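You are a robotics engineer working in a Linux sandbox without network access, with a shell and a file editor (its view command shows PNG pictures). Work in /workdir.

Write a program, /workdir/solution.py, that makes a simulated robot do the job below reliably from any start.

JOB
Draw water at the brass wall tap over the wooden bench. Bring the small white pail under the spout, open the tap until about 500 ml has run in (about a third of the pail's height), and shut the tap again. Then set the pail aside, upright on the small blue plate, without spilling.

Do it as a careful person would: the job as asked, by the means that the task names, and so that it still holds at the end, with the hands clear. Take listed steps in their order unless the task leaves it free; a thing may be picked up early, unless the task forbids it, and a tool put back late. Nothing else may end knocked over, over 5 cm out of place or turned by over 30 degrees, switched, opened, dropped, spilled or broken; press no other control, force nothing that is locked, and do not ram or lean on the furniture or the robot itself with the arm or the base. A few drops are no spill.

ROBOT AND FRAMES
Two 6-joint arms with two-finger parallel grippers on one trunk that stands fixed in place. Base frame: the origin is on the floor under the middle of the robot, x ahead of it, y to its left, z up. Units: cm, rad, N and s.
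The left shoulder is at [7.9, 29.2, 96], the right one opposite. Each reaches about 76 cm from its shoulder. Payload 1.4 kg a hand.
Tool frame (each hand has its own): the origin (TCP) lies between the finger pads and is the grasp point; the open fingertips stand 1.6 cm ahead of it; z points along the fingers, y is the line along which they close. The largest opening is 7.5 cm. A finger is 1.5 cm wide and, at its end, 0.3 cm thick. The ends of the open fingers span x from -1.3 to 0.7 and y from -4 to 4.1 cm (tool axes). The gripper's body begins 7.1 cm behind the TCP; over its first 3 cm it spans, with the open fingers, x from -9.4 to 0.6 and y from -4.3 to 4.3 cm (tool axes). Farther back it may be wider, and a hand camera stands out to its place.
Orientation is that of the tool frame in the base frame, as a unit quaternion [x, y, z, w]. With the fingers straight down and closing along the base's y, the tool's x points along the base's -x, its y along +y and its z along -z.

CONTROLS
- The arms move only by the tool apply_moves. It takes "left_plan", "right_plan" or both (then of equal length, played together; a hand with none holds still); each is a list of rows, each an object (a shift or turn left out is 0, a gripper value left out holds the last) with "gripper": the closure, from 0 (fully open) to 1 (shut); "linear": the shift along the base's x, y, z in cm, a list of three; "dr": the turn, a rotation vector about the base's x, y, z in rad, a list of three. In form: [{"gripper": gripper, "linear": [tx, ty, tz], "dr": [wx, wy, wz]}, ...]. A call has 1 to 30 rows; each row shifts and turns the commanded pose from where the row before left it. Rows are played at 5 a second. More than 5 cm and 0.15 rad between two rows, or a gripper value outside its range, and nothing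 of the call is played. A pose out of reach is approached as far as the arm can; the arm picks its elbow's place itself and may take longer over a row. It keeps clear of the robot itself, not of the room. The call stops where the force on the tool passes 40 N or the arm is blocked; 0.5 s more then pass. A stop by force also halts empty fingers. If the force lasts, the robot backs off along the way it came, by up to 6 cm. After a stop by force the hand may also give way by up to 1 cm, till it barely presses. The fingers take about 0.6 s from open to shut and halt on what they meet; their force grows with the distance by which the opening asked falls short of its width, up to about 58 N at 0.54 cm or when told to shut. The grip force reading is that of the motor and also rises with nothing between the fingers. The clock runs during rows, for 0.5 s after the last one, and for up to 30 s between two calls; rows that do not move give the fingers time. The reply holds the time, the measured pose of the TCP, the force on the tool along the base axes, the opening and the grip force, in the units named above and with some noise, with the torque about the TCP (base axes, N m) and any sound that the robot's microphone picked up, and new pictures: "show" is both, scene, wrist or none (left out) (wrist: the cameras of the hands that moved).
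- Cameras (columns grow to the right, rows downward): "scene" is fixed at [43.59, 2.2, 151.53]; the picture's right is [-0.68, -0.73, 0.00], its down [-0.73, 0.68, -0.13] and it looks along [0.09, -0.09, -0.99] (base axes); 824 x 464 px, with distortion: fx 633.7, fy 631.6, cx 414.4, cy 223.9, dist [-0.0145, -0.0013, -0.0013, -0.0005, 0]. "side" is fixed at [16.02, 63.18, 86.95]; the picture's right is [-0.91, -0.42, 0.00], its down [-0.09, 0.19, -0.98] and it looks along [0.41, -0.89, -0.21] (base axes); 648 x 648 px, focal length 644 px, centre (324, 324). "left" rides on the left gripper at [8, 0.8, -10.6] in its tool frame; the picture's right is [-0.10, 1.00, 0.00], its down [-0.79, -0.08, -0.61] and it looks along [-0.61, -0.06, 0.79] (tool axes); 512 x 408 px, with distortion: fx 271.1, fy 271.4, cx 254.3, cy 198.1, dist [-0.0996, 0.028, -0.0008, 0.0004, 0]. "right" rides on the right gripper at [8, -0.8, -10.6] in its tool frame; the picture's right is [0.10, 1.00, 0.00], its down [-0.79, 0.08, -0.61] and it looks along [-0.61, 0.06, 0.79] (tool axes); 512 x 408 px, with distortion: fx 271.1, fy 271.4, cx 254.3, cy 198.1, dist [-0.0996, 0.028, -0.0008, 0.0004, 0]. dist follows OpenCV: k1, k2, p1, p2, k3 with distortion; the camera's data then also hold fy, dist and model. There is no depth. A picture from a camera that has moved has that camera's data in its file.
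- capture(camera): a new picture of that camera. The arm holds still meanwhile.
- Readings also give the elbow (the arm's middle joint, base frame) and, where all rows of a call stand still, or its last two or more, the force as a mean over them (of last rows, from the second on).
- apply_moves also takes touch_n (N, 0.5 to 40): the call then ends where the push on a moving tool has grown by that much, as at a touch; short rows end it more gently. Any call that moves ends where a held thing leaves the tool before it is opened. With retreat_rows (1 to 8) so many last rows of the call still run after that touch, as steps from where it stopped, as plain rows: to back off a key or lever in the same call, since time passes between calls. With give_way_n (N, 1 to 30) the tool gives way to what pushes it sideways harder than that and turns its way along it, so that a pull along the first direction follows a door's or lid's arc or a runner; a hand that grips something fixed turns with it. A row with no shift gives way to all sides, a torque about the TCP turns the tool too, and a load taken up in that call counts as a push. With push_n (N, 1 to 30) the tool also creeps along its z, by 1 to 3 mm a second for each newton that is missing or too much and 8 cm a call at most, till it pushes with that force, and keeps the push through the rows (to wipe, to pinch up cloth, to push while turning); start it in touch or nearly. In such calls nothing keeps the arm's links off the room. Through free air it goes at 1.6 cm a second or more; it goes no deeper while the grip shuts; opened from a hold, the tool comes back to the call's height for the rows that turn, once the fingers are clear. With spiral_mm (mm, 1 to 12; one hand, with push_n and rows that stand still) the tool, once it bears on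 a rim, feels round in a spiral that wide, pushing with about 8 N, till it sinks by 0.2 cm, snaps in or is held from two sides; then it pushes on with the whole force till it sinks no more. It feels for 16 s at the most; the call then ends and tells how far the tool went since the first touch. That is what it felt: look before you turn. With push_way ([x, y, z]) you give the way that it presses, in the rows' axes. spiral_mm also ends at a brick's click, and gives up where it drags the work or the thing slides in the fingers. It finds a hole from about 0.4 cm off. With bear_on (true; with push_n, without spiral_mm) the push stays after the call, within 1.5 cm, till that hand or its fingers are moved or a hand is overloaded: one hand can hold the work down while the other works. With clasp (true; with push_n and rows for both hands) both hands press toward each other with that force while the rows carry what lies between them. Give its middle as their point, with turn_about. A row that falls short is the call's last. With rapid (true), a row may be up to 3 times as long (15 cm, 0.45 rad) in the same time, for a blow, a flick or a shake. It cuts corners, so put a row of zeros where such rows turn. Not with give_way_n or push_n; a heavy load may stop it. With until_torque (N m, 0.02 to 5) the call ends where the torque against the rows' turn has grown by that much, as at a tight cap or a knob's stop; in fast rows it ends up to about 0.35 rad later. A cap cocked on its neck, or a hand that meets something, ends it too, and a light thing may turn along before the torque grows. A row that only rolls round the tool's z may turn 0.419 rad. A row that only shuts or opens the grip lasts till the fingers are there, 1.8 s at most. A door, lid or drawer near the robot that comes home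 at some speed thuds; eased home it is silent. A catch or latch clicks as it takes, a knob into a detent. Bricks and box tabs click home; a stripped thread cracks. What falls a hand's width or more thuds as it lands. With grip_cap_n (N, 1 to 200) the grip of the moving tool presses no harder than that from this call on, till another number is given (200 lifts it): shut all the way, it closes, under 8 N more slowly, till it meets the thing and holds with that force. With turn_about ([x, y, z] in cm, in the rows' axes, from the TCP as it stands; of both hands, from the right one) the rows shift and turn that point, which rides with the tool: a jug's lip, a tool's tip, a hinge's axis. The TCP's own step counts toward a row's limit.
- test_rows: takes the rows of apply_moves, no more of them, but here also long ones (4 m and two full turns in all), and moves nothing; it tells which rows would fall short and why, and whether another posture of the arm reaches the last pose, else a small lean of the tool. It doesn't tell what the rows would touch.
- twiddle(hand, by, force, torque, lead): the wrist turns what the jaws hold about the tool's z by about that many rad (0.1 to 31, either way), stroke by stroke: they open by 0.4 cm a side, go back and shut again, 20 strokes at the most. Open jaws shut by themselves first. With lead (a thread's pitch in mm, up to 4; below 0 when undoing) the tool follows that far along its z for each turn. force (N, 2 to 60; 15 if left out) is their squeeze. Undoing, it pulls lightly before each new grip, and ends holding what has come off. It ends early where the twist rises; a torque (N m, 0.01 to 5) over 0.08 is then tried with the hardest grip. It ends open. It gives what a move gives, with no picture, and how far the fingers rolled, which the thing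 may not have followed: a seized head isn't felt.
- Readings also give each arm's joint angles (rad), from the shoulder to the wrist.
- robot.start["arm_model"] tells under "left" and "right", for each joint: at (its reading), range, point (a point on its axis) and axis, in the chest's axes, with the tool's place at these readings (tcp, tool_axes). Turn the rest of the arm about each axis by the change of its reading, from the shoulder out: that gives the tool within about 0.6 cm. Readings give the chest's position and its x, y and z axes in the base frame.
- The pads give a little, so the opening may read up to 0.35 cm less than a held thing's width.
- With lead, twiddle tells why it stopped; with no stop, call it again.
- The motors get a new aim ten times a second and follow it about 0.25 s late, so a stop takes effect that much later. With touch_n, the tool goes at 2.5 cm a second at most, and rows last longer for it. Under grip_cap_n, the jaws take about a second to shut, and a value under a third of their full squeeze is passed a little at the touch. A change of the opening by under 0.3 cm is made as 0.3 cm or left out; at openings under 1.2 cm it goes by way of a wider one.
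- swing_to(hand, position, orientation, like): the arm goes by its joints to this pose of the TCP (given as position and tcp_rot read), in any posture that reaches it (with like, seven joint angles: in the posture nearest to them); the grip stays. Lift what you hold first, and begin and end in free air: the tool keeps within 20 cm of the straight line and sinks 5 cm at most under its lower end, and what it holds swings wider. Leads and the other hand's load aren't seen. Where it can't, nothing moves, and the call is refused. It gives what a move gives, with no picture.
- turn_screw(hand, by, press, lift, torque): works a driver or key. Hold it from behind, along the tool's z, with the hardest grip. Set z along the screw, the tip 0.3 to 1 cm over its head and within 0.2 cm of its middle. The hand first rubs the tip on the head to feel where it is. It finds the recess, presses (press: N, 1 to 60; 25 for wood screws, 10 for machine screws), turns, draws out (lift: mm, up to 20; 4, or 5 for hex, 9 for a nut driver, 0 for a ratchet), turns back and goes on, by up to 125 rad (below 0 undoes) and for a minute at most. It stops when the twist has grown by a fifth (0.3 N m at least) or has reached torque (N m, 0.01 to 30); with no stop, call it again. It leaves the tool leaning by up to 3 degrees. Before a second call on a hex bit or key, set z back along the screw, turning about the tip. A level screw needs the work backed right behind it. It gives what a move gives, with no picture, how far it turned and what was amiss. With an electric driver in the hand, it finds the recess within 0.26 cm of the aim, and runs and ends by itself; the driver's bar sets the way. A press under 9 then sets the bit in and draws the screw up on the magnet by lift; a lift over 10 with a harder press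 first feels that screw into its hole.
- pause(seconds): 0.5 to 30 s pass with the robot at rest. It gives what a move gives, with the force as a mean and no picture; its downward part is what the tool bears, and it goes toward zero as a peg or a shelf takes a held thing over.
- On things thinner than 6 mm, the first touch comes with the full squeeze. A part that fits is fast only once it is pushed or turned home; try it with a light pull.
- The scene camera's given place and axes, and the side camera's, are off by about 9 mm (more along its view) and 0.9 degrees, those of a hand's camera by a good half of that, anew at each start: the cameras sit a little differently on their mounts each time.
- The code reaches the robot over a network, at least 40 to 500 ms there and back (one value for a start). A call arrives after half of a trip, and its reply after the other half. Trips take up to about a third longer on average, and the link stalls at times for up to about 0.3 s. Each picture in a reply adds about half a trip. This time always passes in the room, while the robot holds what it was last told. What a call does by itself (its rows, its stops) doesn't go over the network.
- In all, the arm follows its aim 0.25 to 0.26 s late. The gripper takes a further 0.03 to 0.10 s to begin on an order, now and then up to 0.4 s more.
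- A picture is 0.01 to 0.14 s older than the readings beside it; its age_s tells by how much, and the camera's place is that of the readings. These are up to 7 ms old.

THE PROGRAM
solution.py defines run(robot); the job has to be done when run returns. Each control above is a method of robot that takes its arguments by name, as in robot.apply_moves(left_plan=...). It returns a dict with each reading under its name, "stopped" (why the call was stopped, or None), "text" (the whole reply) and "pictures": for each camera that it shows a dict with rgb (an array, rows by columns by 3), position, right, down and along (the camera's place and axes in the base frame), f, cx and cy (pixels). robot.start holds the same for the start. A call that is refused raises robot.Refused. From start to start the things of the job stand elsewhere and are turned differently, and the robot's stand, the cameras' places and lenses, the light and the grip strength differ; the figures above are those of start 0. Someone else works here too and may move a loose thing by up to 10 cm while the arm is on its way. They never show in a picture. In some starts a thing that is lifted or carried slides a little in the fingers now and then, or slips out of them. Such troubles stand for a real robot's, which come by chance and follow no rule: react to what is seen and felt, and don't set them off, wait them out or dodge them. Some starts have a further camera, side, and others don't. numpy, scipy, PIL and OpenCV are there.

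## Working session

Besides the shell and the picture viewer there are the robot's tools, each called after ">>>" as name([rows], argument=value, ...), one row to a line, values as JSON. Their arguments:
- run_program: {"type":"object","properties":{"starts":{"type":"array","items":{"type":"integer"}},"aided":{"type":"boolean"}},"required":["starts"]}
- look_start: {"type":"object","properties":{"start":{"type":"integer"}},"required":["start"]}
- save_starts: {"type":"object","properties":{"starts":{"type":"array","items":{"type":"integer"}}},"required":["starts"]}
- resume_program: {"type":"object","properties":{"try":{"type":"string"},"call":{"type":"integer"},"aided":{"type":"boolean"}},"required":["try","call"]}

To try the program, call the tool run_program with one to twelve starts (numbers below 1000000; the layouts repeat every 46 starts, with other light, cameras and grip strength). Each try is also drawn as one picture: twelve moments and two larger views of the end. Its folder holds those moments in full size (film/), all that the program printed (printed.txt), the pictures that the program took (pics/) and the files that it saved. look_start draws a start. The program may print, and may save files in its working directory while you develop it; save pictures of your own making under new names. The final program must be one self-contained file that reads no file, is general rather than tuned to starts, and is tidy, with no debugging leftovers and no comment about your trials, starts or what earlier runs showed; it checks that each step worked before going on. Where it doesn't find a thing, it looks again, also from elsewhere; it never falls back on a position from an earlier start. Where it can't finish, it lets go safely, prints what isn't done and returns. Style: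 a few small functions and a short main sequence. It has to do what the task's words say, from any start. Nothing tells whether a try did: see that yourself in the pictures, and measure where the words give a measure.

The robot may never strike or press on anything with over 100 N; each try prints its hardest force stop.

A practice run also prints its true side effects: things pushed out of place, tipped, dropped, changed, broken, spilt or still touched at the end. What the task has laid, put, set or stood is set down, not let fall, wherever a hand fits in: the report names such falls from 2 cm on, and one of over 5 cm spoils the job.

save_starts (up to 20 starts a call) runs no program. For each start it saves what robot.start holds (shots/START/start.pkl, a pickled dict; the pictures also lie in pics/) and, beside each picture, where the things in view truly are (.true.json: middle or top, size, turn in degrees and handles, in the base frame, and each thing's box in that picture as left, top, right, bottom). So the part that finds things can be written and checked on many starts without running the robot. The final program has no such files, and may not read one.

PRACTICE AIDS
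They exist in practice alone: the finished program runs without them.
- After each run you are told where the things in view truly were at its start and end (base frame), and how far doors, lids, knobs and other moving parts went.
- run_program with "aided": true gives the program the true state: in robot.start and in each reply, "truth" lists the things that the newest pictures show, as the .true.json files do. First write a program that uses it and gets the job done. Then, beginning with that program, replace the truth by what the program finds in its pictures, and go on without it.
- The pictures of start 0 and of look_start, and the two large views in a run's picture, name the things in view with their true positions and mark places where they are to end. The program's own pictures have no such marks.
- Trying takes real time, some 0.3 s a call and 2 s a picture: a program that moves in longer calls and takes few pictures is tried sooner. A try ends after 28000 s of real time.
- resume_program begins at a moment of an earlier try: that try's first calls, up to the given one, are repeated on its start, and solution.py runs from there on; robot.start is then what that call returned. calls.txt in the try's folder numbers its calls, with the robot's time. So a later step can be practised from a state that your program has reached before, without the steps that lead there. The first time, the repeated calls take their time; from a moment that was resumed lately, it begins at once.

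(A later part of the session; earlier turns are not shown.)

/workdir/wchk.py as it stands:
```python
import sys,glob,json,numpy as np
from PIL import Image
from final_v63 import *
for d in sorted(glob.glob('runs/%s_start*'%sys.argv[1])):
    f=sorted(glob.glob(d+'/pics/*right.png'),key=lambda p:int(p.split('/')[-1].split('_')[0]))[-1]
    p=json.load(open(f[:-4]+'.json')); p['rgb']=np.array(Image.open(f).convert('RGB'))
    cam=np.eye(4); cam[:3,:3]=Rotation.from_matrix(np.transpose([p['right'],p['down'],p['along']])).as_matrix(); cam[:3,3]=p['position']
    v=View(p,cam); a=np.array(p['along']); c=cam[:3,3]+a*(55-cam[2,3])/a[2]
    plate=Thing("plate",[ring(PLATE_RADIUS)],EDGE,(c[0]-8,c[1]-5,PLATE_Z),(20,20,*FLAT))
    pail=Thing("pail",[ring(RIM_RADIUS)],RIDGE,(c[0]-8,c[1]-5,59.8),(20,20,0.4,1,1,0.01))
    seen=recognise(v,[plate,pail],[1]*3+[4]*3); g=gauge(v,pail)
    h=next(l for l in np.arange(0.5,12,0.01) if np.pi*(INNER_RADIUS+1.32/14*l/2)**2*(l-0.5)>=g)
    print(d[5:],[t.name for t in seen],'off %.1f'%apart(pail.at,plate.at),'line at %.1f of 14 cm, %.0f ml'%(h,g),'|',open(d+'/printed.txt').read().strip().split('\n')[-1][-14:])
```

View /workdir/v/a.png

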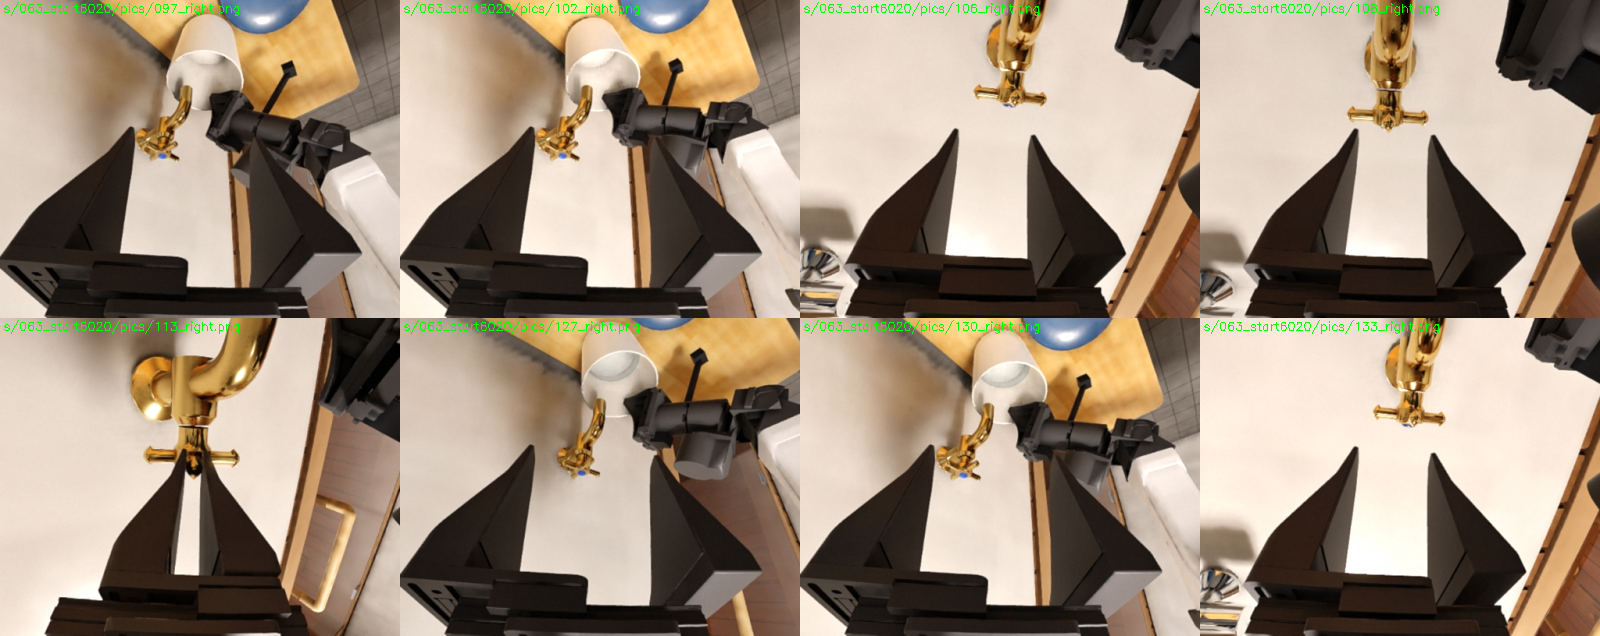

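```bash
cd /workdir && cat > exp_txt.py <<'EOF'
def run(robot):
    print('\n'.join(l for l in robot.start['text'].split('\n') if not l.startswith(('chest', 'left_joint', 'left_elbow', 'right_elbow')))[:1400], robot.start['stopped'])
    for c in ('right', 'left', 'scene'): robot.capture(camera=c)
EOF
cp exp_txt.py solution.py
```

```text
(no output)
```

>>> resume_program(try="063_start6020", call=112)

```text
start 6020: the program ran to its end; ended at 191 s after 3 calls; force stops 1, the hardest at 45 N; side effects: small berry pail is still touched; bib head is still touched; picture: runs/068_start6020/film.png
truly, at the start (base frame, cm): small berry pail middle [49.7, -22.3, 52.0], turned 149.0 degrees; side plate middle [40.2, 1.3, 46.2], turned -111.0 degrees; shower flow control middle [63.9, -22.5, 104.0], turned to 0.0 degrees (shut 0.0, open 90.0); tap head middle [64.1, 0.0, 73.5], turned to 0.0 degrees (shut 0.0, open 85.0)
truly, at the end (base frame, cm): small berry pail middle [56.1, 1.6, 52.7], turned 168.0 degrees; side plate middle [40.2, 1.3, 46.2], turned -111.0 degrees; tap head middle [64.1, 0.0, 73.5], turned to 22.3 degrees (shut 0.0, open 85.0); dining bench middle [49.0, -8.6, 22.5], turned -90.0 degrees; shower flow control middle [63.9, -22.5, 104.0], turned to 0.0 degrees (shut 0.0, open 90.0)
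truly, parts that move: shower flow control turns from 0 (shut) to 90 (open) degrees: 0 at the start, 0 to 0 on the way, 0 at the end; tap head turns from 0 (shut) to 85 (open) degrees: 0 at the start, 0 to 22.3 on the way, 22.3 at the end
clock: 190.1
left_position: [58.96, 7.39, 56.05]
left_tcp_rot: [0.063, 0.863, -0.122, 0.486]
left_ft_force: [-1.1, 0.0, 0.3]
left_moment: [0.16, 0.41, -0.03]
left_grip_width: 0.82
left_finger_force: 56.8
right_position: [60.71, -1.72, 74.4]
right_tcp_rot: [-0.172, 0.793, 0.143, 0.567]
right_ft_force: [-2.9, -0.5, 2.3]
right_moment: [-0.06, 0.16, -0.06]
right_grip_width: 1.01
right_finger_force: 56.9
right_joint angles: [0.478, 1.141, 0.0, 1.642, -0.892, 1.588, 0.038]
right joints allow a turn about the tool's z of: [1.92, -2.094]
stops so far: 1, the hardest at 45 N
stopped in row 8 (right hand): the force on the tool passed its limit at 45 N (the readings are from after the stop); the commanded pose is now the measured one stopped in row 8 (right hand): the force on the tool passed its limit at 45 N (the readings are from after the stop); the commanded pose is now the measured one
```

```bash
cd /workdir && cp final_v63.py solution.py; ls runs/068*/pics
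```

```text
142_right.json
142_right.png
143_left.json
143_left.png
144_scene.json
144_scene.png
```

```bash
cd /workdir && cmp solution.py final_v63.py
```

```text
(no output)
```

>>> run_program(starts=[6023,6024,6026,6027,6028,6029,6030,6031,6032,6033,6034,6035])

```text
start 6023: the program ran to its end; ended at 269 s after 164 calls; force stops 0; side effects: none; picture: runs/069_start6023/film.png
truly, at the start (base frame, cm): small berry pail middle [38.6, -12.0, 52.0], turned -92.0 degrees; side plate middle [46.3, 11.4, 46.2], turned 71.0 degrees; shower flow control middle [63.9, -22.5, 104.0], turned to 0.0 degrees (shut 0.0, open 90.0); tap head middle [64.1, 0.0, 73.5], turned to 0.0 degrees (shut 0.0, open 85.0)
truly, at the end (base frame, cm): small berry pail middle [45.7, 11.5, 52.7], turned -67.0 degrees; side plate middle [45.4, 11.5, 46.2], turned 75.0 degrees; shower flow control middle [63.9, -22.5, 104.0], turned to 0.0 degrees (shut 0.0, open 90.0); shower heat control middle [63.9, -47.5, 104.0], turned to 0.0 degrees (shut 0.0, open 180.0)
truly, parts that move: shower flow control turns from 0 (shut) to 90 (open) degrees: 0 at the start, 0 to 0 on the way, 0 at the end; tap head turns from 0 (shut) to 85 (open) degrees: 0 at the start, 0 to 31.9 on the way, -0 at the end; shower heat control turns from 0 (shut) to 180 (open) degrees: 0 at the start, 0 to 0 on the way, 0 at the end
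Done: the pail stands on the plate with about 501 ml.

start 6024: the program ran to its end; ended at 318 s after 192 calls; force stops 0; side effects: none; picture: runs/069_start6024/film.png
truly, at the start (base frame, cm): small berry pail middle [59.0, -7.3, 52.0], turned -85.0 degrees; side plate middle [53.0, 14.1, 46.2], turned -53.0 degrees; shower flow control middle [68.9, -17.5, 104.0], turned to 0.0 degrees (shut 0.0, open 90.0); tap head middle [69.1, 5.0, 73.5], turned to 0.0 degrees (shut 0.0, open 85.0)
truly, at the end (base frame, cm): small berry pail middle [53.7, 13.3, 52.7], turned -59.0 degrees; side plate middle [53.5, 13.5, 46.2], turned -51.0 degrees; shower flow control middle [68.9, -17.5, 104.0], turned to 0.0 degrees (shut 0.0, open 90.0); shower heat control middle [68.9, -42.5, 104.0], turned to 0.0 degrees (shut 0.0, open 180.0)
truly, parts that move: shower flow control turns from 0 (shut) to 90 (open) degrees: 0 at the start, 0 to 0 on the way, 0 at the end; tap head turns from 0 (shut) to 85 (open) degrees: 0 at the start, 0 to 31.2 on the way, -0 at the end; shower heat control turns from 0 (shut) to 180 (open) degrees: 0 at the start, 0 to 0 on the way, 0 at the end
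Done: the pail stands on the plate with about 501 ml.

start 6026: the program ran to its end; ended at 307 s after 152 calls; force stops 0; side effects: none; picture: runs/069_start6026/film.png
truly, at the start (base frame, cm): small berry pail middle [51.9, -19.0, 52.0], turned 141.0 degrees; side plate middle [60.9, 3.4, 46.2], turned 71.0 degrees; shower flow control middle [68.9, -22.5, 104.0], turned to 0.0 degrees (shut 0.0, open 90.0); tap head middle [69.1, 0.0, 73.5], turned to 0.0 degrees (shut 0.0, open 85.0)
truly, at the end (base frame, cm): small berry pail middle [61.6, 2.8, 52.7], turned 177.0 degrees; side plate middle [61.5, 2.9, 46.2], turned 70.0 degrees; shower flow control middle [68.9, -22.5, 104.0], turned to 0.0 degrees (shut 0.0, open 90.0)
truly, parts that move: shower flow control turns from 0 (shut) to 90 (open) degrees: 0 at the start, 0 to 0 on the way, 0 at the end; tap head turns from 0 (shut) to 85 (open) degrees: 0 at the start, 0 to 31.5 on the way, -0 at the end; shower heat control turns from 0 (shut) to 180 (open) degrees: 0 at the start, 0 to 0 on the way, 0 at the end
Done: the pail stands on the plate with about 506 ml.

start 6027: the program ran to its end; ended at 240 s after 135 calls; force stops 0; side effects: none; picture: runs/069_start6027/film.png
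truly, at the start (base frame, cm): small berry pail middle [42.1, -13.6, 52.0], turned -152.0 degrees; side plate middle [43.0, 21.5, 46.2], turned -26.0 degrees; shower flow control middle [58.9, -22.5, 104.0], turned to 0.0 degrees (shut 0.0, open 90.0); tap head middle [59.1, 0.0, 73.5], turned to 0.0 degrees (shut 0.0, open 85.0)
truly, at the end (base frame, cm): small berry pail middle [43.2, 21.1, 52.7], turned -139.0 degrees; side plate middle [43.1, 21.2, 46.2], turned -23.0 degrees; shower flow control middle [58.9, -22.5, 104.0], turned to 0.0 degrees (shut 0.0, open 90.0); shower heat control middle [58.9, -47.5, 104.0], turned to 0.0 degrees (shut 0.0, open 180.0); tap head middle [59.1, 0.0, 73.5], turned to -0.0 degrees (shut 0.0, open 85.0)
truly, parts that move: shower flow control turns from 0 (shut) to 90 (open) degrees: 0 at the start, 0 to 0 on the way, 0 at the end; tap head turns from 0 (shut) to 85 (open) degrees: 0 at the start, 0 to 31.7 on the way, -0 at the end; shower heat control turns from 0 (shut) to 180 (open) degrees: 0 at the start, 0 to 0 on the way, 0 at the end
Done: the pail stands on the plate with about 494 ml.

start 6028: the program ran to its end; ended at 276 s after 162 calls; force stops 0; side effects: none; picture: runs/069_start6028/film.png
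truly, at the start (base frame, cm): small berry pail middle [45.6, -20.1, 52.0], turned 44.0 degrees; side plate middle [42.6, 4.6, 46.2], turned -122.0 degrees; shower flow control middle [58.9, -27.5, 104.0], turned to 0.0 degrees (shut 0.0, open 90.0); tap head middle [59.1, -5.0, 73.5], turned to 0.0 degrees (shut 0.0, open 85.0); shower heat control middle [58.9, -52.5, 104.0], turned to 0.0 degrees (shut 0.0, open 180.0)
truly, at the end (base frame, cm): small berry pail middle [42.7, 4.3, 52.7], turned 78.0 degrees; side plate middle [42.7, 4.5, 46.2], turned -123.0 degrees; shower flow control middle [58.9, -27.5, 104.0], turned to 0.0 degrees (shut 0.0, open 90.0); tap head middle [59.1, -5.0, 73.5], turned to -0.0 degrees (shut 0.0, open 85.0); shower heat control middle [58.9, -52.5, 104.0], turned to 0.0 degrees (shut 0.0, open 180.0)
truly, parts that move: shower flow control turns from 0 (shut) to 90 (open) degrees: 0 at the start, 0 to 0 on the way, 0 at the end; tap head turns from 0 (shut) to 85 (open) degrees: 0 at the start, 0 to 31.1 on the way, -0 at the end; shower heat control turns from 0 (shut) to 180 (open) degrees: 0 at the start, 0 to 0 on the way, 0 at the end
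Done: the pail stands on the plate with about 501 ml.

start 6029: the program ran to its end; ended at 335 s after 188 calls; force stops 0; side effects: none; picture: runs/069_start6029/film.png
truly, at the start (base frame, cm): small berry pail middle [44.9, -15.1, 52.0], turned -76.0 degrees; side plate middle [44.1, 4.1, 46.2], turned 177.0 degrees; shower flow control middle [68.9, -22.5, 104.0], turned to 0.0 degrees (shut 0.0, open 90.0)
truly, at the end (base frame, cm): small berry pail middle [44.7, 3.0, 52.7], turned -94.0 degrees; side plate middle [44.6, 3.1, 46.2], turned 179.0 degrees; shower flow control middle [68.9, -22.5, 104.0], turned to 0.0 degrees (shut 0.0, open 90.0)
truly, parts that move: shower flow control turns from 0 (shut) to 90 (open) degrees: 0 at the start, 0 to 0 on the way, 0 at the end; tap head turns from 0 (shut) to 85 (open) degrees: 0 at the start, 0 to 31.8 on the way, -0 at the end; shower heat control turns from 0 (shut) to 180 (open) degrees: 0 at the start, 0 to 0 on the way, 0 at the end
Done: the pail stands on the plate with about 505 ml.

start 6030: the program ran to its end; ended at 287 s after 162 calls; force stops 0; side effects: none; picture: runs/069_start6030/film.png
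truly, at the start (base frame, cm): small berry pail middle [58.1, -20.8, 52.0], turned -117.0 degrees; side plate middle [58.5, 7.9, 46.2], turned -180.0 degrees; shower flow control middle [68.9, -22.5, 104.0], turned to 0.0 degrees (shut 0.0, open 90.0); tap head middle [69.1, 0.0, 73.5], turned to 0.0 degrees (shut 0.0, open 85.0)
truly, at the end (base frame, cm): small berry pail middle [59.0, 7.4, 52.7], turned -84.0 degrees; side plate middle [58.8, 7.6, 46.2], turned -179.0 degrees; shower flow control middle [68.9, -22.5, 104.0], turned to 0.0 degrees (shut 0.0, open 90.0)
truly, parts that move: shower flow control turns from 0 (shut) to 90 (open) degrees: 0 at the start, 0 to 0 on the way, 0 at the end; tap head turns from 0 (shut) to 85 (open) degrees: 0 at the start, 0 to 32.1 on the way, -0 at the end
Done: the pail stands on the plate with about 499 ml.

start 6031: the program ran to its end; ended at 310 s after 149 calls; force stops 0; side effects: none; picture: runs/069_start6031/film.png
truly, at the start (base frame, cm): small berry pail middle [39.8, -26.3, 52.0], turned -58.0 degrees; side plate middle [54.9, 3.2, 46.2], turned 131.0 degrees; shower flow control middle [63.9, -22.5, 104.0], turned to 0.0 degrees (shut 0.0, open 90.0); tap head middle [64.1, 0.0, 73.5], turned to 0.0 degrees (shut 0.0, open 85.0); shower heat control middle [63.9, -47.5, 104.0], turned to 0.0 degrees (shut 0.0, open 180.0)
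truly, at the end (base frame, cm): small berry pail middle [55.6, 2.6, 52.7], turned -6.0 degrees; side plate middle [55.4, 2.8, 46.2], turned 131.0 degrees; shower flow control middle [63.9, -22.5, 104.0], turned to 0.0 degrees (shut 0.0, open 90.0); shower heat control middle [63.9, -47.5, 104.0], turned to 0.0 degrees (shut 0.0, open 180.0)
truly, parts that move: shower flow control turns from 0 (shut) to 90 (open) degrees: 0 at the start, 0 to 0 on the way, 0 at the end; tap head turns from 0 (shut) to 85 (open) degrees: 0 at the start, 0 to 30.5 on the way, -0 at the end; shower heat control turns from 0 (shut) to 180 (open) degrees: 0 at the start, 0 to 0 on the way, 0 at the end
Done: the pail stands on the plate with about 508 ml.

start 6032: the program ran to its end; ended at 334 s after 195 calls; force stops 0; side effects: none; picture: runs/069_start6032/film.png
truly, at the start (base frame, cm): small berry pail middle [51.3, -20.3, 52.0], turned -171.0 degrees; side plate middle [47.4, 11.8, 46.2], turned -18.0 degrees; shower flow control middle [63.9, -17.5, 104.0], turned to 0.0 degrees (shut 0.0, open 90.0); tap head middle [64.1, 5.0, 73.5], turned to 0.0 degrees (shut 0.0, open 85.0)
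truly, at the end (base frame, cm): small berry pail middle [48.5, 10.6, 52.9], turned -120.0 degrees; side plate middle [48.4, 10.8, 46.2], turned -14.0 degrees; shower flow control middle [63.9, -17.5, 104.0], turned to 0.0 degrees (shut 0.0, open 90.0)
truly, parts that move: shower flow control turns from 0 (shut) to 90 (open) degrees: 0 at the start, 0 to 0 on the way, 0 at the end; tap head turns from 0 (shut) to 85 (open) degrees: 0 at the start, 0 to 31.2 on the way, -0 at the end
Setback: the pail did not get to its place.
Done: the pail stands on the plate with about 490 ml.

start 6033: the program ran to its end; ended at 390 s after 189 calls; force stops 0; side effects: none; picture: runs/069_start6033/film.png
truly, at the start (base frame, cm): small berry pail middle [47.3, -28.4, 52.0], turned -84.0 degrees; side plate middle [37.3, 0.7, 46.2], turned 120.0 degrees; shower flow control middle [58.9, -17.5, 104.0], turned to 0.0 degrees (shut 0.0, open 90.0); tap head middle [59.1, 5.0, 73.5], turned to 0.0 degrees (shut 0.0, open 85.0); shower heat control middle [58.9, -42.5, 104.0], turned to 0.0 degrees (shut 0.0, open 180.0)
truly, at the end (base frame, cm): small berry pail middle [37.6, 0.2, 52.7], turned -48.0 degrees; side plate middle [37.5, 0.5, 46.2], turned 121.0 degrees; shower flow control middle [58.9, -17.5, 104.0], turned to 0.0 degrees (shut 0.0, open 90.0); shower heat control middle [58.9, -42.5, 104.0], turned to 0.0 degrees (shut 0.0, open 180.0); tap head middle [59.1, 5.0, 73.5], turned to -0.0 degrees (shut 0.0, open 85.0)
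truly, parts that move: shower flow control turns from 0 (shut) to 90 (open) degrees: 0 at the start, 0 to 0 on the way, 0 at the end; tap head turns from 0 (shut) to 85 (open) degrees: 0 at the start, 0 to 31.2 on the way, -0 at the end; shower heat control turns from 0 (shut) to 180 (open) degrees: 0 at the start, 0 to 0 on the way, 0 at the end
Done: the pail stands on the plate with about 492 ml.

start 6034: the program ran to its end; ended at 318 s after 165 calls; force stops 0; side effects: none; picture: runs/069_start6034/film.png
truly, at the start (base frame, cm): small berry pail middle [43.2, -20.5, 52.0], turned -97.0 degrees; side plate middle [48.6, 19.8, 46.2], turned -26.0 degrees; tap head middle [64.1, 5.0, 73.5], turned to 0.0 degrees (shut 0.0, open 85.0); shower flow control middle [63.9, -17.5, 104.0], turned to 0.0 degrees (shut 0.0, open 90.0)
truly, at the end (base frame, cm): small berry pail middle [48.5, 19.5, 52.7], turned -62.0 degrees; side plate middle [48.6, 19.7, 46.2], turned -25.0 degrees; shower flow control middle [63.9, -17.5, 104.0], turned to 0.0 degrees (shut 0.0, open 90.0); tap head middle [64.1, 5.0, 73.5], turned to -0.0 degrees (shut 0.0, open 85.0)
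truly, parts that move: tap head turns from 0 (shut) to 85 (open) degrees: 0 at the start, 0 to 31.5 on the way, -0 at the end; shower flow control turns from 0 (shut) to 90 (open) degrees: 0 at the start, 0 to 0 on the way, 0 at the end
Done: the pail stands on the plate with about 501 ml.

start 6035: the program ran to its end; ended at 302 s after 184 calls; force stops 0; side effects: none; picture: runs/069_start6035/film.png
truly, at the start (base frame, cm): small berry pail middle [41.7, -17.6, 52.0], turned -29.0 degrees; side plate middle [45.5, 16.4, 46.2], turned 85.0 degrees; shower flow control middle [63.9, -17.5, 104.0], turned to 0.0 degrees (shut 0.0, open 90.0); tap head middle [64.1, 5.0, 73.5], turned to 0.0 degrees (shut 0.0, open 85.0)
truly, at the end (base frame, cm): small berry pail middle [46.0, 15.5, 52.7], turned -11.0 degrees; side plate middle [46.1, 15.6, 46.2], turned 88.0 degrees; shower flow control middle [63.9, -17.5, 104.0], turned to 0.0 degrees (shut 0.0, open 90.0); tap head middle [64.1, 5.0, 73.5], turned to -0.0 degrees (shut 0.0, open 85.0)
truly, parts that move: shower flow control turns from 0 (shut) to 90 (open) degrees: 0 at the start, 0 to 0 on the way, 0 at the end; tap head turns from 0 (shut) to 85 (open) degrees: 0 at the start, 0 to 31.4 on the way, -0 at the end
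Done: the pail stands on the plate with about 499 ml.
```

```bash
cd /workdir && python wchk.py 069
```

```text
069_start6023 ['plate', 'pail'] off 0.5 line at 5.6 of 14 cm, 523 ml |  about 501 ml.
069_start6024 ['plate', 'pail'] off 0.6 line at 5.4 of 14 cm, 495 ml |  about 501 ml.
069_start6026 ['plate', 'pail'] off 0.7 line at 5.5 of 14 cm, 506 ml |  about 506 ml.
069_start6027 ['plate', 'pail'] off 0.4 line at 5.4 of 14 cm, 501 ml |  about 494 ml.
069_start6028 ['plate', 'pail'] off 0.4 line at 5.5 of 14 cm, 512 ml |  about 501 ml.
069_start6029 ['plate', 'pail'] off 0.8 line at 5.5 of 14 cm, 512 ml |  about 505 ml.
069_start6030 ['plate', 'pail'] off 0.4 line at 5.7 of 14 cm, 529 ml |  about 499 ml.
069_start6031 ['plate', 'pail'] off 0.5 line at 5.4 of 14 cm, 501 ml |  about 508 ml.
069_start6032 ['plate', 'pail'] off 0.4 line at 5.5 of 14 cm, 512 ml |  about 490 ml.
069_start6033 ['plate', 'pail'] off 0.6 line at 5.2 of 14 cm, 479 ml |  about 492 ml.
069_start6034 ['plate', 'pail'] off 0.4 line at 5.5 of 14 cm, 506 ml |  about 501 ml.
069_start6035 ['plate', 'pail'] off 0.4 line at 5.4 of 14 cm, 501 ml |  about 499 ml.
```

>>> run_program(starts=[6036,6037,6038,6039,6040,6041,6042,6043,6044,6045,6046,6047])

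```text
start 6036: the program ran to its end; ended at 356 s after 205 calls; force stops 0; side effects: none; picture: runs/070_start6036/film.png
truly, at the start (base frame, cm): small berry pail middle [53.1, -33.3, 52.0], turned 32.0 degrees; side plate middle [50.4, 5.0, 46.2], turned 101.0 degrees; shower flow control middle [63.9, -22.5, 104.0], turned to 0.0 degrees (shut 0.0, open 90.0); shower heat control middle [63.9, -47.5, 104.0], turned to 0.0 degrees (shut 0.0, open 180.0); tap head middle [64.1, 0.0, 73.5], turned to 0.0 degrees (shut 0.0, open 85.0)
truly, at the end (base frame, cm): small berry pail middle [51.0, 3.8, 52.7], turned 106.0 degrees; side plate middle [50.9, 3.9, 46.2], turned 109.0 degrees; shower flow control middle [63.9, -22.5, 104.0], turned to 0.0 degrees (shut 0.0, open 90.0); shower heat control middle [63.9, -47.5, 104.0], turned to 0.0 degrees (shut 0.0, open 180.0)
truly, parts that move: shower flow control turns from 0 (shut) to 90 (open) degrees: 0 at the start, 0 to 0 on the way, 0 at the end; shower heat control turns from 0 (shut) to 180 (open) degrees: 0 at the start, 0 to 0 on the way, 0 at the end; tap head turns from 0 (shut) to 85 (open) degrees: 0 at the start, 0 to 31.2 on the way, -0 at the end
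Done: the pail stands on the plate with about 501 ml.

start 6037: the program ran to its end; ended at 326 s after 183 calls; force stops 0; side effects: none; picture: runs/070_start6037/film.png
truly, at the start (base frame, cm): small berry pail middle [38.9, -25.2, 52.0], turned 51.0 degrees; side plate middle [43.7, -3.1, 46.2], turned 82.0 degrees; shower flow control middle [63.9, -22.5, 104.0], turned to 0.0 degrees (shut 0.0, open 90.0); shower heat control middle [63.9, -47.5, 104.0], turned to 0.0 degrees (shut 0.0, open 180.0); tap head middle [64.1, 0.0, 73.5], turned to 0.0 degrees (shut 0.0, open 85.0)
truly, at the end (base frame, cm): small berry pail middle [44.0, -4.4, 52.7], turned 72.0 degrees; side plate middle [44.1, -4.2, 46.2], turned 84.0 degrees; shower flow control middle [63.9, -22.5, 104.0], turned to 0.0 degrees (shut 0.0, open 90.0); shower heat control middle [63.9, -47.5, 104.0], turned to 0.0 degrees (shut 0.0, open 180.0)
truly, parts that move: shower flow control turns from 0 (shut) to 90 (open) degrees: 0 at the start, 0 to 0 on the way, 0 at the end; shower heat control turns from 0 (shut) to 180 (open) degrees: 0 at the start, 0 to 0 on the way, 0 at the end; tap head turns from 0 (shut) to 85 (open) degrees: 0 at the start, 0 to 31.4 on the way, -0 at the end
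Done: the pail stands on the plate with about 503 ml.

start 6038: the program ran to its end; ended at 248 s after 148 calls; force stops 0; side effects: none; picture: runs/070_start6038/film.png
truly, at the start (base frame, cm): small berry pail middle [44.9, -7.3, 52.0], turned 151.0 degrees; side plate middle [43.2, 23.7, 46.2], turned -13.0 degrees; shower flow control middle [63.9, -17.5, 104.0], turned to 0.0 degrees (shut 0.0, open 90.0); tap head middle [64.1, 5.0, 73.5], turned to 0.0 degrees (shut 0.0, open 85.0)
truly, at the end (base frame, cm): small berry pail middle [43.6, 23.3, 52.7], turned 163.0 degrees; side plate middle [43.5, 23.3, 46.2], turned -11.0 degrees; shower flow control middle [63.9, -17.5, 104.0], turned to 0.0 degrees (shut 0.0, open 90.0)
truly, parts that move: shower flow control turns from 0 (shut) to 90 (open) degrees: 0 at the start, 0 to 0 on the way, 0 at the end; tap head turns from 0 (shut) to 85 (open) degrees: 0 at the start, 0 to 31.1 on the way, -0 at the end
Done: the pail stands on the plate with about 508 ml.

start 6039: the program ran to its end; ended at 298 s after 162 calls; force stops 0; side effects: none; picture: runs/070_start6039/film.png
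truly, at the start (base frame, cm): small berry pail middle [55.5, -6.3, 52.0], turned 101.0 degrees; side plate middle [46.4, 22.2, 46.2], turned -115.0 degrees
truly, at the end (base frame, cm): small berry pail middle [47.4, 21.4, 53.0], turned 127.0 degrees; side plate middle [47.2, 21.7, 46.2], turned -114.0 degrees
truly, parts that move: tap head turns from 0 (shut) to 85 (open) degrees: 0 at the start, 0 to 30.4 on the way, -0 at the end; shower flow control turns from 0 (shut) to 90 (open) degrees: 0 at the start, 0 to 0 on the way, 0 at the end
Done: the pail stands on the plate with about 501 ml.

start 6040: the program ran to its end; ended at 312 s after 164 calls; force stops 0; side effects: none; picture: runs/070_start6040/film.png
truly, at the start (base frame, cm): small berry pail middle [44.6, -20.7, 52.0], turned 62.0 degrees; side plate middle [50.0, 8.4, 46.2], turned -168.0 degrees; shower flow control middle [63.9, -17.5, 104.0], turned to 0.0 degrees (shut 0.0, open 90.0); tap head middle [64.1, 5.0, 73.5], turned to 0.0 degrees (shut 0.0, open 85.0); shower heat control middle [63.9, -42.5, 104.0], turned to 0.0 degrees (shut 0.0, open 180.0)
truly, at the end (base frame, cm): small berry pail middle [50.1, 8.1, 52.9], turned 96.0 degrees; side plate middle [50.2, 8.3, 46.2], turned -168.0 degrees; shower flow control middle [63.9, -17.5, 104.0], turned to 0.0 degrees (shut 0.0, open 90.0); shower heat control middle [63.9, -42.5, 104.0], turned to 0.0 degrees (shut 0.0, open 180.0); tap head middle [64.1, 5.0, 73.5], turned to -0.0 degrees (shut 0.0, open 85.0)
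truly, parts that move: shower flow control turns from 0 (shut) to 90 (open) degrees: 0 at the start, 0 to 0 on the way, 0 at the end; tap head turns from 0 (shut) to 85 (open) degrees: 0 at the start, 0 to 31.7 on the way, -0 at the end; shower heat control turns from 0 (shut) to 180 (open) degrees: 0 at the start, 0 to 0 on the way, 0 at the end
Done: the pail stands on the plate with about 499 ml.

start 6041: the program ran to its end; ended at 325 s after 163 calls; force stops 0; side effects: none; picture: runs/070_start6041/film.png
truly, at the start (base frame, cm): small berry pail middle [46.4, -11.5, 52.0], turned 22.0 degrees; side plate middle [50.6, 23.8, 46.2], turned 70.0 degrees; shower flow control middle [68.9, -22.5, 104.0], turned to 0.0 degrees (shut 0.0, open 90.0); tap head middle [69.1, 0.0, 73.5], turned to 0.0 degrees (shut 0.0, open 85.0)
truly, at the end (base frame, cm): small berry pail middle [51.9, 23.0, 52.7], turned 55.0 degrees; side plate middle [52.0, 23.0, 46.2], turned 74.0 degrees; shower flow control middle [68.9, -22.5, 104.0], turned to 0.0 degrees (shut 0.0, open 90.0); shower heat control middle [68.9, -47.5, 104.0], turned to 0.0 degrees (shut 0.0, open 180.0)
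truly, parts that move: shower flow control turns from 0 (shut) to 90 (open) degrees: 0 at the start, 0 to 0 on the way, 0 at the end; tap head turns from 0 (shut) to 85 (open) degrees: 0 at the start, 0 to 31.9 on the way, -0 at the end; shower heat control turns from 0 (shut) to 180 (open) degrees: 0 at the start, 0 to 0 on the way, 0 at the end
Done: the pail stands on the plate with about 508 ml.

start 6042: the program ran to its end; ended at 316 s after 193 calls; force stops 0; side effects: none; picture: runs/070_start6042/film.png
truly, at the start (base frame, cm): small berry pail middle [60.9, -20.0, 52.0], turned -158.0 degrees; side plate middle [46.3, 9.0, 46.2], turned 106.0 degrees; shower flow control middle [68.9, -17.5, 104.0], turned to 0.0 degrees (shut 0.0, open 90.0); tap head middle [69.1, 5.0, 73.5], turned to 0.0 degrees (shut 0.0, open 85.0)
truly, at the end (base frame, cm): small berry pail middle [46.6, 7.9, 52.9], turned -114.0 degrees; side plate middle [46.7, 8.0, 46.2], turned 111.0 degrees; shower flow control middle [68.9, -17.5, 104.0], turned to 0.0 degrees (shut 0.0, open 90.0)
truly, parts that move: shower flow control turns from 0 (shut) to 90 (open) degrees: 0 at the start, 0 to 0 on the way, 0 at the end; tap head turns from 0 (shut) to 85 (open) degrees: 0 at the start, 0 to 30.5 on the way, -0 at the end
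Done: the pail stands on the plate with about 501 ml.

start 6043: the program ran to its end; ended at 260 s after 156 calls; force stops 0; side effects: none; picture: runs/070_start6043/film.png
truly, at the start (base frame, cm): small berry pail middle [46.3, -12.6, 52.0], turned -118.0 degrees; side plate middle [35.6, 18.8, 46.2], turned -167.0 degrees; shower flow control middle [58.9, -17.5, 104.0], turned to 0.0 degrees (shut 0.0, open 90.0); tap head middle [59.1, 5.0, 73.5], turned to 0.0 degrees (shut 0.0, open 85.0); shower heat control middle [58.9, -42.5, 104.0], turned to 0.0 degrees (shut 0.0, open 180.0)
truly, at the end (base frame, cm): small berry pail middle [36.0, 17.6, 53.0], turned -130.0 degrees; side plate middle [36.0, 17.9, 46.2], turned -167.0 degrees; shower flow control middle [58.9, -17.5, 104.0], turned to 0.0 degrees (shut 0.0, open 90.0); shower heat control middle [58.9, -42.5, 104.0], turned to 0.0 degrees (shut 0.0, open 180.0); tap head middle [59.1, 5.0, 73.5], turned to -0.0 degrees (shut 0.0, open 85.0)
truly, parts that move: shower flow control turns from 0 (shut) to 90 (open) degrees: 0 at the start, 0 to 0 on the way, 0 at the end; tap head turns from 0 (shut) to 85 (open) degrees: 0 at the start, 0 to 31.5 on the way, -0 at the end; shower heat control turns from 0 (shut) to 180 (open) degrees: 0 at the start, 0 to 0 on the way, 0 at the end
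Done: the pail stands on the plate with about 487 ml.

start 6044: the program ran to its end; ended at 291 s after 165 calls; force stops 0; side effects: none; picture: runs/070_start6044/film.png
truly, at the start (base frame, cm): small berry pail middle [45.8, -17.2, 52.0], turned 113.0 degrees; side plate middle [52.7, 7.0, 46.2], turned 0.0 degrees; shower flow control middle [63.9, -17.5, 104.0], turned to 0.0 degrees (shut 0.0, open 90.0); tap head middle [64.1, 5.0, 73.5], turned to 0.0 degrees (shut 0.0, open 85.0); shower heat control middle [63.9, -42.5, 104.0], turned to 0.0 degrees (shut 0.0, open 180.0)
truly, at the end (base frame, cm): small berry pail middle [53.4, 5.9, 53.0], turned 166.0 degrees; side plate middle [53.2, 6.2, 46.2], turned 4.0 degrees; shower flow control middle [63.9, -17.5, 104.0], turned to 0.0 degrees (shut 0.0, open 90.0); shower heat control middle [63.9, -42.5, 104.0], turned to 0.0 degrees (shut 0.0, open 180.0); tap head middle [64.1, 5.0, 73.5], turned to -0.0 degrees (shut 0.0, open 85.0)
truly, parts that move: shower flow control turns from 0 (shut) to 90 (open) degrees: 0 at the start, 0 to 0 on the way, 0 at the end; tap head turns from 0 (shut) to 85 (open) degrees: 0 at the start, 0 to 30.5 on the way, -0 at the end; shower heat control turns from 0 (shut) to 180 (open) degrees: 0 at the start, 0 to 0 on the way, 0 at the end
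Done: the pail stands on the plate with about 494 ml.

start 6045: the program ran to its end; ended at 378 s after 184 calls; force stops 0; side effects: none; picture: runs/070_start6045/film.png
truly, at the start (base frame, cm): small berry pail middle [55.8, -29.4, 52.0], turned -147.0 degrees; side plate middle [50.0, 14.9, 46.2], turned 106.0 degrees; shower flow control middle [68.9, -22.5, 104.0], turned to 0.0 degrees (shut 0.0, open 90.0); tap head middle [69.1, 0.0, 73.5], turned to 0.0 degrees (shut 0.0, open 85.0)
truly, at the end (base frame, cm): small berry pail middle [50.7, 14.1, 52.7], turned -109.0 degrees; side plate middle [50.6, 14.3, 46.2], turned 108.0 degrees; shower flow control middle [68.9, -22.5, 104.0], turned to 0.0 degrees (shut 0.0, open 90.0)
truly, parts that move: shower flow control turns from 0 (shut) to 90 (open) degrees: 0 at the start, 0 to 0 on the way, 0 at the end; tap head turns from 0 (shut) to 85 (open) degrees: 0 at the start, 0 to 30.8 on the way, -0 at the end; shower heat control turns from 0 (shut) to 180 (open) degrees: 0 at the start, 0 to 0 on the way, 0 at the end
Done: the pail stands on the plate with about 508 ml.

start 6046: the program ran to its end; ended at 319 s after 176 calls; force stops 0; side effects: none; picture: runs/070_start6046/film.png
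truly, at the start (base frame, cm): small berry pail middle [47.9, -23.4, 52.0], turned 2.0 degrees; side plate middle [43.1, 9.1, 46.2], turned 25.0 degrees; shower flow control middle [58.9, -22.5, 104.0], turned to 0.0 degrees (shut 0.0, open 90.0); tap head middle [59.1, 0.0, 73.5], turned to 0.0 degrees (shut 0.0, open 85.0)
truly, at the end (base frame, cm): small berry pail middle [44.0, 8.0, 53.0], turned 20.0 degrees; side plate middle [43.8, 8.3, 46.2], turned 26.0 degrees; shower flow control middle [58.9, -22.5, 104.0], turned to 0.0 degrees (shut 0.0, open 90.0); tap head middle [59.1, 0.0, 73.5], turned to -0.0 degrees (shut 0.0, open 85.0)
truly, parts that move: shower flow control turns from 0 (shut) to 90 (open) degrees: 0 at the start, 0 to 0 on the way, 0 at the end; tap head turns from 0 (shut) to 85 (open) degrees: 0 at the start, 0 to 31.8 on the way, -0 at the end
Done: the pail stands on the plate with about 503 ml.

start 6047: the program ran to its end; ended at 342 s after 169 calls; force stops 0; side effects: none; picture: runs/070_start6047/film.png
truly, at the start (base frame, cm): small berry pail middle [51.3, -10.2, 52.0], turned -137.0 degrees; side plate middle [45.1, 16.2, 46.2], turned 27.0 degrees; tap head middle [69.1, 0.0, 73.5], turned to 0.0 degrees (shut 0.0, open 85.0)
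truly, at the end (base frame, cm): small berry pail middle [45.6, 14.9, 52.7], turned -119.0 degrees; side plate middle [45.6, 15.0, 46.2], turned 32.0 degrees; shower flow control middle [68.9, -22.5, 104.0], turned to 0.0 degrees (shut 0.0, open 90.0)
truly, parts that move: tap head turns from 0 (shut) to 85 (open) degrees: 0 at the start, 0 to 30.7 on the way, -0 at the end; shower flow control turns from 0 (shut) to 90 (open) degrees: 0 at the start, 0 to 0 on the way, 0 at the end
Setback: the left arm stopped in row 9 (left hand): the arm was blocked; the commanded pose is now the measured one.
Setback: the left arm stopped in row 8 (left hand): the arm was blocked; the commanded pose is now the measured one.
Setback: the left arm stopped in row 9 (left hand): the arm was blocked; the commanded pose is now the measured one.
Done: the pail stands on the plate with about 503 ml.
```

```bash
cd /workdir && python wchk.py 070
```

```text
070_start6036 ['plate', 'pail'] off 0.4 line at 5.5 of 14 cm, 506 ml |  about 501 ml.
070_start6037 ['plate', 'pail'] off 0.1 line at 5.5 of 14 cm, 512 ml |  about 503 ml.
070_start6038 ['plate', 'pail'] off 0.8 line at 5.4 of 14 cm, 495 ml |  about 508 ml.
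070_start6039 ['plate', 'pail'] off 0.5 line at 5.4 of 14 cm, 501 ml |  about 501 ml.
070_start6040 ['plate', 'pail'] off 0.7 line at 5.5 of 14 cm, 506 ml |  about 499 ml.
070_start6041 ['pail'] off 31.6 line at 0.5 of 14 cm, 0 ml |  about 508 ml.
070_start6042 ['plate', 'pail'] off 0.7 line at 5.4 of 14 cm, 495 ml |  about 501 ml.
070_start6043 ['plate', 'pail'] off 0.5 line at 5.3 of 14 cm, 490 ml |  about 487 ml.
070_start6044 ['plate', 'pail'] off 0.6 line at 5.3 of 14 cm, 484 ml |  about 494 ml.
070_start6045 ['plate', 'pail'] off 0.5 line at 5.5 of 14 cm, 506 ml |  about 508 ml.
070_start6046 ['plate', 'pail'] off 0.3 line at 5.7 of 14 cm, 534 ml |  about 503 ml.
070_start6047 ['plate', 'pail'] off 0.6 line at 5.4 of 14 cm, 495 ml |  about 503 ml.
```

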